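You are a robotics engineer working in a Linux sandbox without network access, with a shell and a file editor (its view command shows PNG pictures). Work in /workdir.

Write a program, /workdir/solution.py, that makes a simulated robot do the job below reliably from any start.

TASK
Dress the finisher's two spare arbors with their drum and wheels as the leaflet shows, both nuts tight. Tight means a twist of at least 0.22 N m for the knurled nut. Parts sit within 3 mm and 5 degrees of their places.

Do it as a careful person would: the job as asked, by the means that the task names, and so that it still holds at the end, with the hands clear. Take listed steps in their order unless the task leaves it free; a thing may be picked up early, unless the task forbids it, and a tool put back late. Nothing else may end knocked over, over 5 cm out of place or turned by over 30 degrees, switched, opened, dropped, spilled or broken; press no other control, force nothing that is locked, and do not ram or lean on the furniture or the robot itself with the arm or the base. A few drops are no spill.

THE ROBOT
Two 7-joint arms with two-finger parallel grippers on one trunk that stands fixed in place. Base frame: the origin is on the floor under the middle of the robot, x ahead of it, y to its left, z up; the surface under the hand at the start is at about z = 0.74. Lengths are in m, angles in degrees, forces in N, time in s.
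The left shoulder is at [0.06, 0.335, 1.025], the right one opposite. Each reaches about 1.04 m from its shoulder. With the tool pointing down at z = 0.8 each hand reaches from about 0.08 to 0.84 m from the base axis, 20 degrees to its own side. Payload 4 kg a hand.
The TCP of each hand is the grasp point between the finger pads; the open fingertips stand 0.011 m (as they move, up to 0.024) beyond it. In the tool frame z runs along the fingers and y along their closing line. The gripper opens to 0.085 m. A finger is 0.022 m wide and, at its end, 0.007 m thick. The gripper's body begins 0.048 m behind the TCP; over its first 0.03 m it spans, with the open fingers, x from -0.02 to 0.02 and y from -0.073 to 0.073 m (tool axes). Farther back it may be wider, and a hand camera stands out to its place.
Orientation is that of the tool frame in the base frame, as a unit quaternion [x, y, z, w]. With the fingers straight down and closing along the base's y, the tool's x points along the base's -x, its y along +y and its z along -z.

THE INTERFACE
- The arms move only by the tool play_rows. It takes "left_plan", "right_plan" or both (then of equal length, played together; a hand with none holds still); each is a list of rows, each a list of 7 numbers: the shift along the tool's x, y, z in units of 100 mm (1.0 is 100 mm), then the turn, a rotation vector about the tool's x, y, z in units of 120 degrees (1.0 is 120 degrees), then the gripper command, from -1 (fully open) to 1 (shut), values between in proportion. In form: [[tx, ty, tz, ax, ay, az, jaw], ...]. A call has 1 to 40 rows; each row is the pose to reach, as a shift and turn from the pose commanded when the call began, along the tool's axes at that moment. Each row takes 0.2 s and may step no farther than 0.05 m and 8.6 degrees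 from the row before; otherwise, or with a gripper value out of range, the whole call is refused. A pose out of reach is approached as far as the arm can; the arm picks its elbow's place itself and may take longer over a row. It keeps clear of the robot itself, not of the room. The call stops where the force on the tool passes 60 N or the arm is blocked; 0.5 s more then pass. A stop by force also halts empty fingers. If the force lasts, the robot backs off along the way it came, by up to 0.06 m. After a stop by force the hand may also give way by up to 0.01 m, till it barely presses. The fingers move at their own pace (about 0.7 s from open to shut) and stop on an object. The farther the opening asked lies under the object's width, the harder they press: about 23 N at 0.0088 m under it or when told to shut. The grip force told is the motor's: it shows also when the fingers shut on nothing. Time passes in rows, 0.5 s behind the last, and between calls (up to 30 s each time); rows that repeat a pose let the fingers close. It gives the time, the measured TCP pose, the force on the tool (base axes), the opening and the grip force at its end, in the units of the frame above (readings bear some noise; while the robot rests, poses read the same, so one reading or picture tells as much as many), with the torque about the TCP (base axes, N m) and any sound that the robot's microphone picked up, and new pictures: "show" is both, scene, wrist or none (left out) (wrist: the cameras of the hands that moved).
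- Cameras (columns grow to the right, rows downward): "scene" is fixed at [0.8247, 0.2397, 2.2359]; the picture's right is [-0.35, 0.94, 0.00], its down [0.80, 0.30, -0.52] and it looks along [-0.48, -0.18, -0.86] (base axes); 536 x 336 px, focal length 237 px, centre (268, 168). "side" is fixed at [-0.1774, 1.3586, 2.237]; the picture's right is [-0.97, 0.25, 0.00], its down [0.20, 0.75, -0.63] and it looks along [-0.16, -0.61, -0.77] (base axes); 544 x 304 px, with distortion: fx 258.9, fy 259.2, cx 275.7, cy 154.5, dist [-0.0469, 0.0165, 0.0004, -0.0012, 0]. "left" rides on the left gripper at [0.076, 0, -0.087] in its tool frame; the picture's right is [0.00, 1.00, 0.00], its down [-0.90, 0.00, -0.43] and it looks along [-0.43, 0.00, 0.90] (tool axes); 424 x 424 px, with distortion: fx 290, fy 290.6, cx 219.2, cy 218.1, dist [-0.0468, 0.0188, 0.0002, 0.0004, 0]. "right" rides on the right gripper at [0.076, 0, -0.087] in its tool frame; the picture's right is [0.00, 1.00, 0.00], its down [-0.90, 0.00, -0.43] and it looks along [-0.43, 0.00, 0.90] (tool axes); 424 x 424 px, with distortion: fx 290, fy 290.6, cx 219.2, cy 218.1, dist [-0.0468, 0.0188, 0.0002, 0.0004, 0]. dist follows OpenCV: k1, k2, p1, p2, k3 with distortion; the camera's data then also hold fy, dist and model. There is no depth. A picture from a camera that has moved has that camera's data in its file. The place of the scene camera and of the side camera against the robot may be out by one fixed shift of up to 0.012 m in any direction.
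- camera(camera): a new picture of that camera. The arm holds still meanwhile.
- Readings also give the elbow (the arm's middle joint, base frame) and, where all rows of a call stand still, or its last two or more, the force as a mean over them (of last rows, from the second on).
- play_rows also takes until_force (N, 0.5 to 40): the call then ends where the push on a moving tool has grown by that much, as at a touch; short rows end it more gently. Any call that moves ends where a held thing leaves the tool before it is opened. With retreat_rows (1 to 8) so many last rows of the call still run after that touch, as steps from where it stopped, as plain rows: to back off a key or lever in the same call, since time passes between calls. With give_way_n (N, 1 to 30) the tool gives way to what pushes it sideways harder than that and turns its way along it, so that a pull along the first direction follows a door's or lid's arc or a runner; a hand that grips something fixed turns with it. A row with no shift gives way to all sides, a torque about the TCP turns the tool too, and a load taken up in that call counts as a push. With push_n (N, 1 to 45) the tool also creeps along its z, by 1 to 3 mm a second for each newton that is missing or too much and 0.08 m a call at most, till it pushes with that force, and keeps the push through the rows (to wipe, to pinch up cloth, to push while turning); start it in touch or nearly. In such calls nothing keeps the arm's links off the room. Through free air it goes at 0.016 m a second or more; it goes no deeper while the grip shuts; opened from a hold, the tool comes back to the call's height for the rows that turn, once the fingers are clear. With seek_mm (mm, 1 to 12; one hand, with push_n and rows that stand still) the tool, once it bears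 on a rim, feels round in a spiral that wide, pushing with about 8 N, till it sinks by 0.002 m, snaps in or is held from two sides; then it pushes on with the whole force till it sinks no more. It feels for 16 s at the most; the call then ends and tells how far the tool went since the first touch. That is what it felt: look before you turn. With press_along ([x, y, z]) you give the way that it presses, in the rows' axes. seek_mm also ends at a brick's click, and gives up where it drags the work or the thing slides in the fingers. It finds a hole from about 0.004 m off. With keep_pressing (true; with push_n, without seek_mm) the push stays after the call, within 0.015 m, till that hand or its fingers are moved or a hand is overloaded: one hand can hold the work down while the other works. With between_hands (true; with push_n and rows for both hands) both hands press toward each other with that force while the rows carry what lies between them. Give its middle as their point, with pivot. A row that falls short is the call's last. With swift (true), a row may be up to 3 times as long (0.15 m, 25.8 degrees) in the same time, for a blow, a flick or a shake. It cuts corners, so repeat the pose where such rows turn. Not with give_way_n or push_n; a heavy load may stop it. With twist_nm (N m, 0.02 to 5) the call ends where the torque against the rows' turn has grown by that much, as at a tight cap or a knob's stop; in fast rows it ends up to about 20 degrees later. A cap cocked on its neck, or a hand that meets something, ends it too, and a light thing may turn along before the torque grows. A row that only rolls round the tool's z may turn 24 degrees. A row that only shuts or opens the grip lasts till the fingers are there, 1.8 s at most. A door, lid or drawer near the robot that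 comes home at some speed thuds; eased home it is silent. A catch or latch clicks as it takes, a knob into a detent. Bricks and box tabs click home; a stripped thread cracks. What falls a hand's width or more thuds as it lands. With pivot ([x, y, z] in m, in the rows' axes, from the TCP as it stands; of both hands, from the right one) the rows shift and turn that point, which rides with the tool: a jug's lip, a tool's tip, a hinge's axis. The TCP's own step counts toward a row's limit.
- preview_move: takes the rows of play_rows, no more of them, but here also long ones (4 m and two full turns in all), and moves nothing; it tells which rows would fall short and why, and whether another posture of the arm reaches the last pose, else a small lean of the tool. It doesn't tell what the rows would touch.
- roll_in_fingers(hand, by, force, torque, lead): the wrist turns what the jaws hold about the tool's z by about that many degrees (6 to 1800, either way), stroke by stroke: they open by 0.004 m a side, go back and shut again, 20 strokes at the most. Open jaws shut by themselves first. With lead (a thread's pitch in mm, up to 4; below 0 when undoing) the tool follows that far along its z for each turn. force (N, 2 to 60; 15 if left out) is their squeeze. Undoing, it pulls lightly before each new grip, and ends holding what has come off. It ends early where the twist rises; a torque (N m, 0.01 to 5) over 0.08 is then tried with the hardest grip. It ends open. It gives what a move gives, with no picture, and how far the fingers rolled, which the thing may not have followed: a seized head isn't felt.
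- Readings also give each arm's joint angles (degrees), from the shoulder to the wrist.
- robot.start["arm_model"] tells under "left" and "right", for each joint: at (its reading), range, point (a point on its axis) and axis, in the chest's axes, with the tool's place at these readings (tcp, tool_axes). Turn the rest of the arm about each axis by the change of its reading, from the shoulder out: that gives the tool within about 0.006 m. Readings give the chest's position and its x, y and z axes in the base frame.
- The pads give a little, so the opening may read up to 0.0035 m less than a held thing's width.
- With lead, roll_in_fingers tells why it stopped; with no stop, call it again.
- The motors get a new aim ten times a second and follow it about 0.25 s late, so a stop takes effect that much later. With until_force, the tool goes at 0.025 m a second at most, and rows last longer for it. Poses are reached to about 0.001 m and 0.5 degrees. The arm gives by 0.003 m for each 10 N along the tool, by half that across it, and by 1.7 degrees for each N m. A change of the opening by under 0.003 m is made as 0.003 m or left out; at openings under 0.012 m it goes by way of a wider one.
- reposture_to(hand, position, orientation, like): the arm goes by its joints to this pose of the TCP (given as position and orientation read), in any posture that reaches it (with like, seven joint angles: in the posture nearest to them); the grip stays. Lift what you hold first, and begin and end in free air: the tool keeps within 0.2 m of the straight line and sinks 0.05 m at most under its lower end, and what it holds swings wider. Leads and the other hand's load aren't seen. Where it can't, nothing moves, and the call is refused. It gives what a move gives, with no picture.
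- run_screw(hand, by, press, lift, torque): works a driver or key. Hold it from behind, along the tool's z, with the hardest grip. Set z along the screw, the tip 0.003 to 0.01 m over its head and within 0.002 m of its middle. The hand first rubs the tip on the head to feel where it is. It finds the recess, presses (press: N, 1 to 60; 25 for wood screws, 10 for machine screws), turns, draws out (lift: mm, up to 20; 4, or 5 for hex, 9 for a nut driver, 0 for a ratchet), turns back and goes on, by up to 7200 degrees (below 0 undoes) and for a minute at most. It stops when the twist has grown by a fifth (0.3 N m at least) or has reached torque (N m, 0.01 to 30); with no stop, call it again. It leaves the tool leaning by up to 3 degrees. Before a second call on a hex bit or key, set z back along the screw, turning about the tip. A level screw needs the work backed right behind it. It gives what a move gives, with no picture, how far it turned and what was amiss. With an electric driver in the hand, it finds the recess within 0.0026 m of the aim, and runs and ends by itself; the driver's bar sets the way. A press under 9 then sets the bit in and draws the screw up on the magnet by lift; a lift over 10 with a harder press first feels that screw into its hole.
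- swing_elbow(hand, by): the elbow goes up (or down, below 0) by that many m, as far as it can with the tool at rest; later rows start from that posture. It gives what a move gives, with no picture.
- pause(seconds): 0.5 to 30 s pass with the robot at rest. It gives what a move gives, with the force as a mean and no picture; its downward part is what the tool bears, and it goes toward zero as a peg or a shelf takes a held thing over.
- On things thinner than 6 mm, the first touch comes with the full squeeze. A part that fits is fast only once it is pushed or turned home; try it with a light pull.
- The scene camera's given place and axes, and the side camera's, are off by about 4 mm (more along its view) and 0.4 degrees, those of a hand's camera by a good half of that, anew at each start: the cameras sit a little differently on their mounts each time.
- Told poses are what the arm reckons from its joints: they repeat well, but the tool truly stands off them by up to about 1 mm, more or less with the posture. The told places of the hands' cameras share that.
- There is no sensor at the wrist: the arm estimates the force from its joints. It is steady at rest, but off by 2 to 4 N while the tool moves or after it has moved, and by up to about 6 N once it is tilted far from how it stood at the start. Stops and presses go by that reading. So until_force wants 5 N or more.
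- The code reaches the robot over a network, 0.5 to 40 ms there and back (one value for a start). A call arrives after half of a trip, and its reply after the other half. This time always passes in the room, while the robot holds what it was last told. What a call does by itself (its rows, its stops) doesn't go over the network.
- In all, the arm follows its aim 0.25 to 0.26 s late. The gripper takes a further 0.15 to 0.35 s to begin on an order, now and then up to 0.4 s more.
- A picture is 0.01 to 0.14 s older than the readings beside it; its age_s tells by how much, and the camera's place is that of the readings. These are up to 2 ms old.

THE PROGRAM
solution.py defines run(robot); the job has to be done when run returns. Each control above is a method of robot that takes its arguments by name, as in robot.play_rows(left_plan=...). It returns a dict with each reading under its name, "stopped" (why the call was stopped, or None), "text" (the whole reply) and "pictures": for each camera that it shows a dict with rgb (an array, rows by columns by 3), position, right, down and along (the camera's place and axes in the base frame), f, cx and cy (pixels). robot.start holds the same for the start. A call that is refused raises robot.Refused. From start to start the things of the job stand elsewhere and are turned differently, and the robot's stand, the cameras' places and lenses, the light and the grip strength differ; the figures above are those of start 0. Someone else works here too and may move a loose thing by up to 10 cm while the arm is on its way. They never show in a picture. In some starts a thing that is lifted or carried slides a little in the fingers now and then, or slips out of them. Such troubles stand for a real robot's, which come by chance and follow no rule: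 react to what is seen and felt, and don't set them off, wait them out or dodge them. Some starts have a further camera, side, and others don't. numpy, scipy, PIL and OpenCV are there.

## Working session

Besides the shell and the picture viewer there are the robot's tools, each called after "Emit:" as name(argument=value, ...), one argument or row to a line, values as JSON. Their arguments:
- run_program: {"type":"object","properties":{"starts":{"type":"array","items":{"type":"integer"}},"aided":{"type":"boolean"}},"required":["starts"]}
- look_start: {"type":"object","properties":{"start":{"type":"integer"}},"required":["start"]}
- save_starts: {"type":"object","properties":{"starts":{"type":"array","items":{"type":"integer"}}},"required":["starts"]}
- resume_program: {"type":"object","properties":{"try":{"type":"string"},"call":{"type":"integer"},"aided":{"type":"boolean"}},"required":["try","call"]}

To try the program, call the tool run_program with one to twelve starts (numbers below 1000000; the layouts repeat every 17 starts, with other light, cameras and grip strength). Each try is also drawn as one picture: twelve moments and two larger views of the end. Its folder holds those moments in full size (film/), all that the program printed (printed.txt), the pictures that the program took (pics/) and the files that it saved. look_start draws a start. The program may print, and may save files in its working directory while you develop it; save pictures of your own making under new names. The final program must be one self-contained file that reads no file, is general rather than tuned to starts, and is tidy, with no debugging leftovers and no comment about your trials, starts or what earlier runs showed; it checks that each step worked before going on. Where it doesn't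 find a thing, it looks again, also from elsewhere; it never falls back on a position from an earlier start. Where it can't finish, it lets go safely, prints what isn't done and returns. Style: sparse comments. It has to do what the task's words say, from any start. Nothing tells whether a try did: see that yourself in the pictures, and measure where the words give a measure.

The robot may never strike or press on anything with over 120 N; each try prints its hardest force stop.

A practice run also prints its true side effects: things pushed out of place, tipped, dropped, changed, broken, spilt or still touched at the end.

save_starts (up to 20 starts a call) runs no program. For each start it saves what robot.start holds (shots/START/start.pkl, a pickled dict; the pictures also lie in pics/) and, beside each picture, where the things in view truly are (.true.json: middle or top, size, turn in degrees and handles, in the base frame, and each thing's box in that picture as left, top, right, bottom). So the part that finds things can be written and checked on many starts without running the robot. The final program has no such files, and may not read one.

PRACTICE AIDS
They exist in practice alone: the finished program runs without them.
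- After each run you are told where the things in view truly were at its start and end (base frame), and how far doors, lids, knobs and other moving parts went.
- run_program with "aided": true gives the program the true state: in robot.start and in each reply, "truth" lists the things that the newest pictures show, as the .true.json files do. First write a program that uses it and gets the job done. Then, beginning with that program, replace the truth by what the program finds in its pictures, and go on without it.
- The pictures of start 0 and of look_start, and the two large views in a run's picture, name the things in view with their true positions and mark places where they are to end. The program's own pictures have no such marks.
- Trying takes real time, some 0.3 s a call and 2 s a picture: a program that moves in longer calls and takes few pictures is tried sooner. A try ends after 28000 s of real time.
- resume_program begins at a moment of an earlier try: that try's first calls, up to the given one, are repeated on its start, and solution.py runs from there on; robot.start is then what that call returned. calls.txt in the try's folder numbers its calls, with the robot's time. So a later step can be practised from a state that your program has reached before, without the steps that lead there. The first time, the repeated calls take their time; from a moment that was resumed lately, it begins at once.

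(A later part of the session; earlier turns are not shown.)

View /workdir/v/a.png

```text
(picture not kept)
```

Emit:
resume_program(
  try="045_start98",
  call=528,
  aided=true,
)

```text
start 98: the program ran to its end; ended at 1143 s after 174 calls; force stops 0; side effects: none; picture: runs/047_start98/film.png
truly, at the start (base frame, m): steel flange middle [0.733, 0.037, 0.76], turned -83.0 degrees; rubber drum middle [0.636, 0.065, 0.765], turned 12.0 degrees; sanding sleeve middle [0.423, 0.063, 0.765], turned 34.0 degrees; steel flange middle [0.744, -0.053, 0.76], turned -83.0 degrees; steel flange middle [0.756, -0.142, 0.76], turned -83.0 degrees; brush wheel middle [0.523, -0.384, 0.757], turned 44.0 degrees; brass spacer middle [0.506, -0.128, 0.747], turned 105.0 degrees; felt wheel middle [0.71, -0.37, 0.756], turned -80.0 degrees; steel flange middle [0.768, -0.231, 0.76], turned -83.0 degrees; knurled nut middle [0.759, 0.164, 0.747], turned -173.0 degrees; knurled nut middle [0.538, 0.07, 0.747], turned -81.0 degrees; heel block middle [0.61, 0.32, 0.763], turned -90.0 degrees
truly, at the end (base frame, m): steel flange middle [0.605, -0.166, 0.868], turned -179.0 degrees; sanding sleeve middle [0.606, -0.034, 0.809], turned -12.0 degrees; steel flange middle [0.605, -0.034, 0.838], turned -136.0 degrees; steel flange middle [0.605, -0.034, 0.78], turned -141.0 degrees; brush wheel middle [0.605, -0.166, 0.801], turned 52.0 degrees; felt wheel middle [0.605, -0.166, 0.848], turned -76.0 degrees; knurled nut middle [0.605, -0.166, 0.88], turned 131.0 degrees; knurled nut middle [0.605, -0.034, 0.849], turned -128.0 degrees; flange board middle [0.75, -0.097, 0.748], turned -83.0 degrees; leaflet middle [0.933, -0.063, 0.873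], turned -93.0 degrees; heel block middle [0.61, 0.32, 0.763], turned -90.0 degrees
nut 0.842 gap 0.0312 turn -129.0 M0 0.08
  on  1.1:0.13:-129.0 2.3:0.24:-129.0 3.8:0.43:-130.0 5.3:0.27:-130.0 6.9:0.28:-130.0 8.4:0.19:-131.0 9.9:0.06:-131.0 11.7:0.20:-131.0 12.8:0.11:-131.0
  off -2.4:-0.18:-131.0 -4.8:-0.07:-131.0 -7.2:0.02:-131.0 -9.6:-0.13:-131.0 -11.6:-0.43:-131.0 -13.9:-0.46:-131.0 -16.4:-0.55:-130.0 -19.1:-0.47:-130.0 -21.8:-0.53:-129.0 -24.0:-0.35:-129.0 -26.7:-0.67:-129.0 -29.2:-0.31:-128.0
nut 0.872 gap 0.032 turn 112.0 M0 -0.07
  on  1.3:-0.07:112.0 2.5:0.26:111.0 3.5:0.47:111.0 4.5:0.76:111.0 6.0:0.72:111.0 7.4:0.76:111.0 9.5:0.70:111.0 10.6:0.74:111.0 12.3:0.65:111.0
  off -2.8:0.14:111.0 -5.3:0.28:111.0 -7.5:0.12:111.0 -9.6:-0.07:112.0 -12.1:-0.39:114.0 -14.7:-0.26:116.0 -17.1:-0.34:119.0 -19.7:-0.08:121.0 -22.0:-0.07:124.0 -24.6:-0.12:126.0 -27.2:-0.23:129.0 -29.8:-0.16:131.0
t 1143 calls 174 cpu 1
```

```bash
cd /workdir && cp final_v1.py solution.py && cmp solution.py runs/045_start98/solution.py && echo restored
```

```text
restored
```

```bash
cd /workdir && cmp solution.py runs/045_start87/solution.py && echo "solution.py is the tried final file" && grep -c -E 'note\(|pickle|open\(|truth' solution.py; for r in 002 003 005; do echo "$r: $(wc -l < runs/${r}_start0/calls.txt) calls, $(wc -l < runs/${r}_start0/solution.py) lines, truth uses: $(grep -c truth runs/${r}_start0/solution.py)"; done; cat runs/045*/printed.txt | sort | uniq -c
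```

```text
solution.py is the tried final file
0
002: 13 calls, 38 lines, truth uses: 0
003: 78 calls, 52 lines, truth uses: 0
005: 113 calls, 76 lines, truth uses: 3
     12 Both arbors are dressed and both nuts are tight.
      1 The felt wheel slipped out of the fingers.
      2 The flange slipped out of the fingers.
      1 The knurled nut slipped out of the fingers.
```

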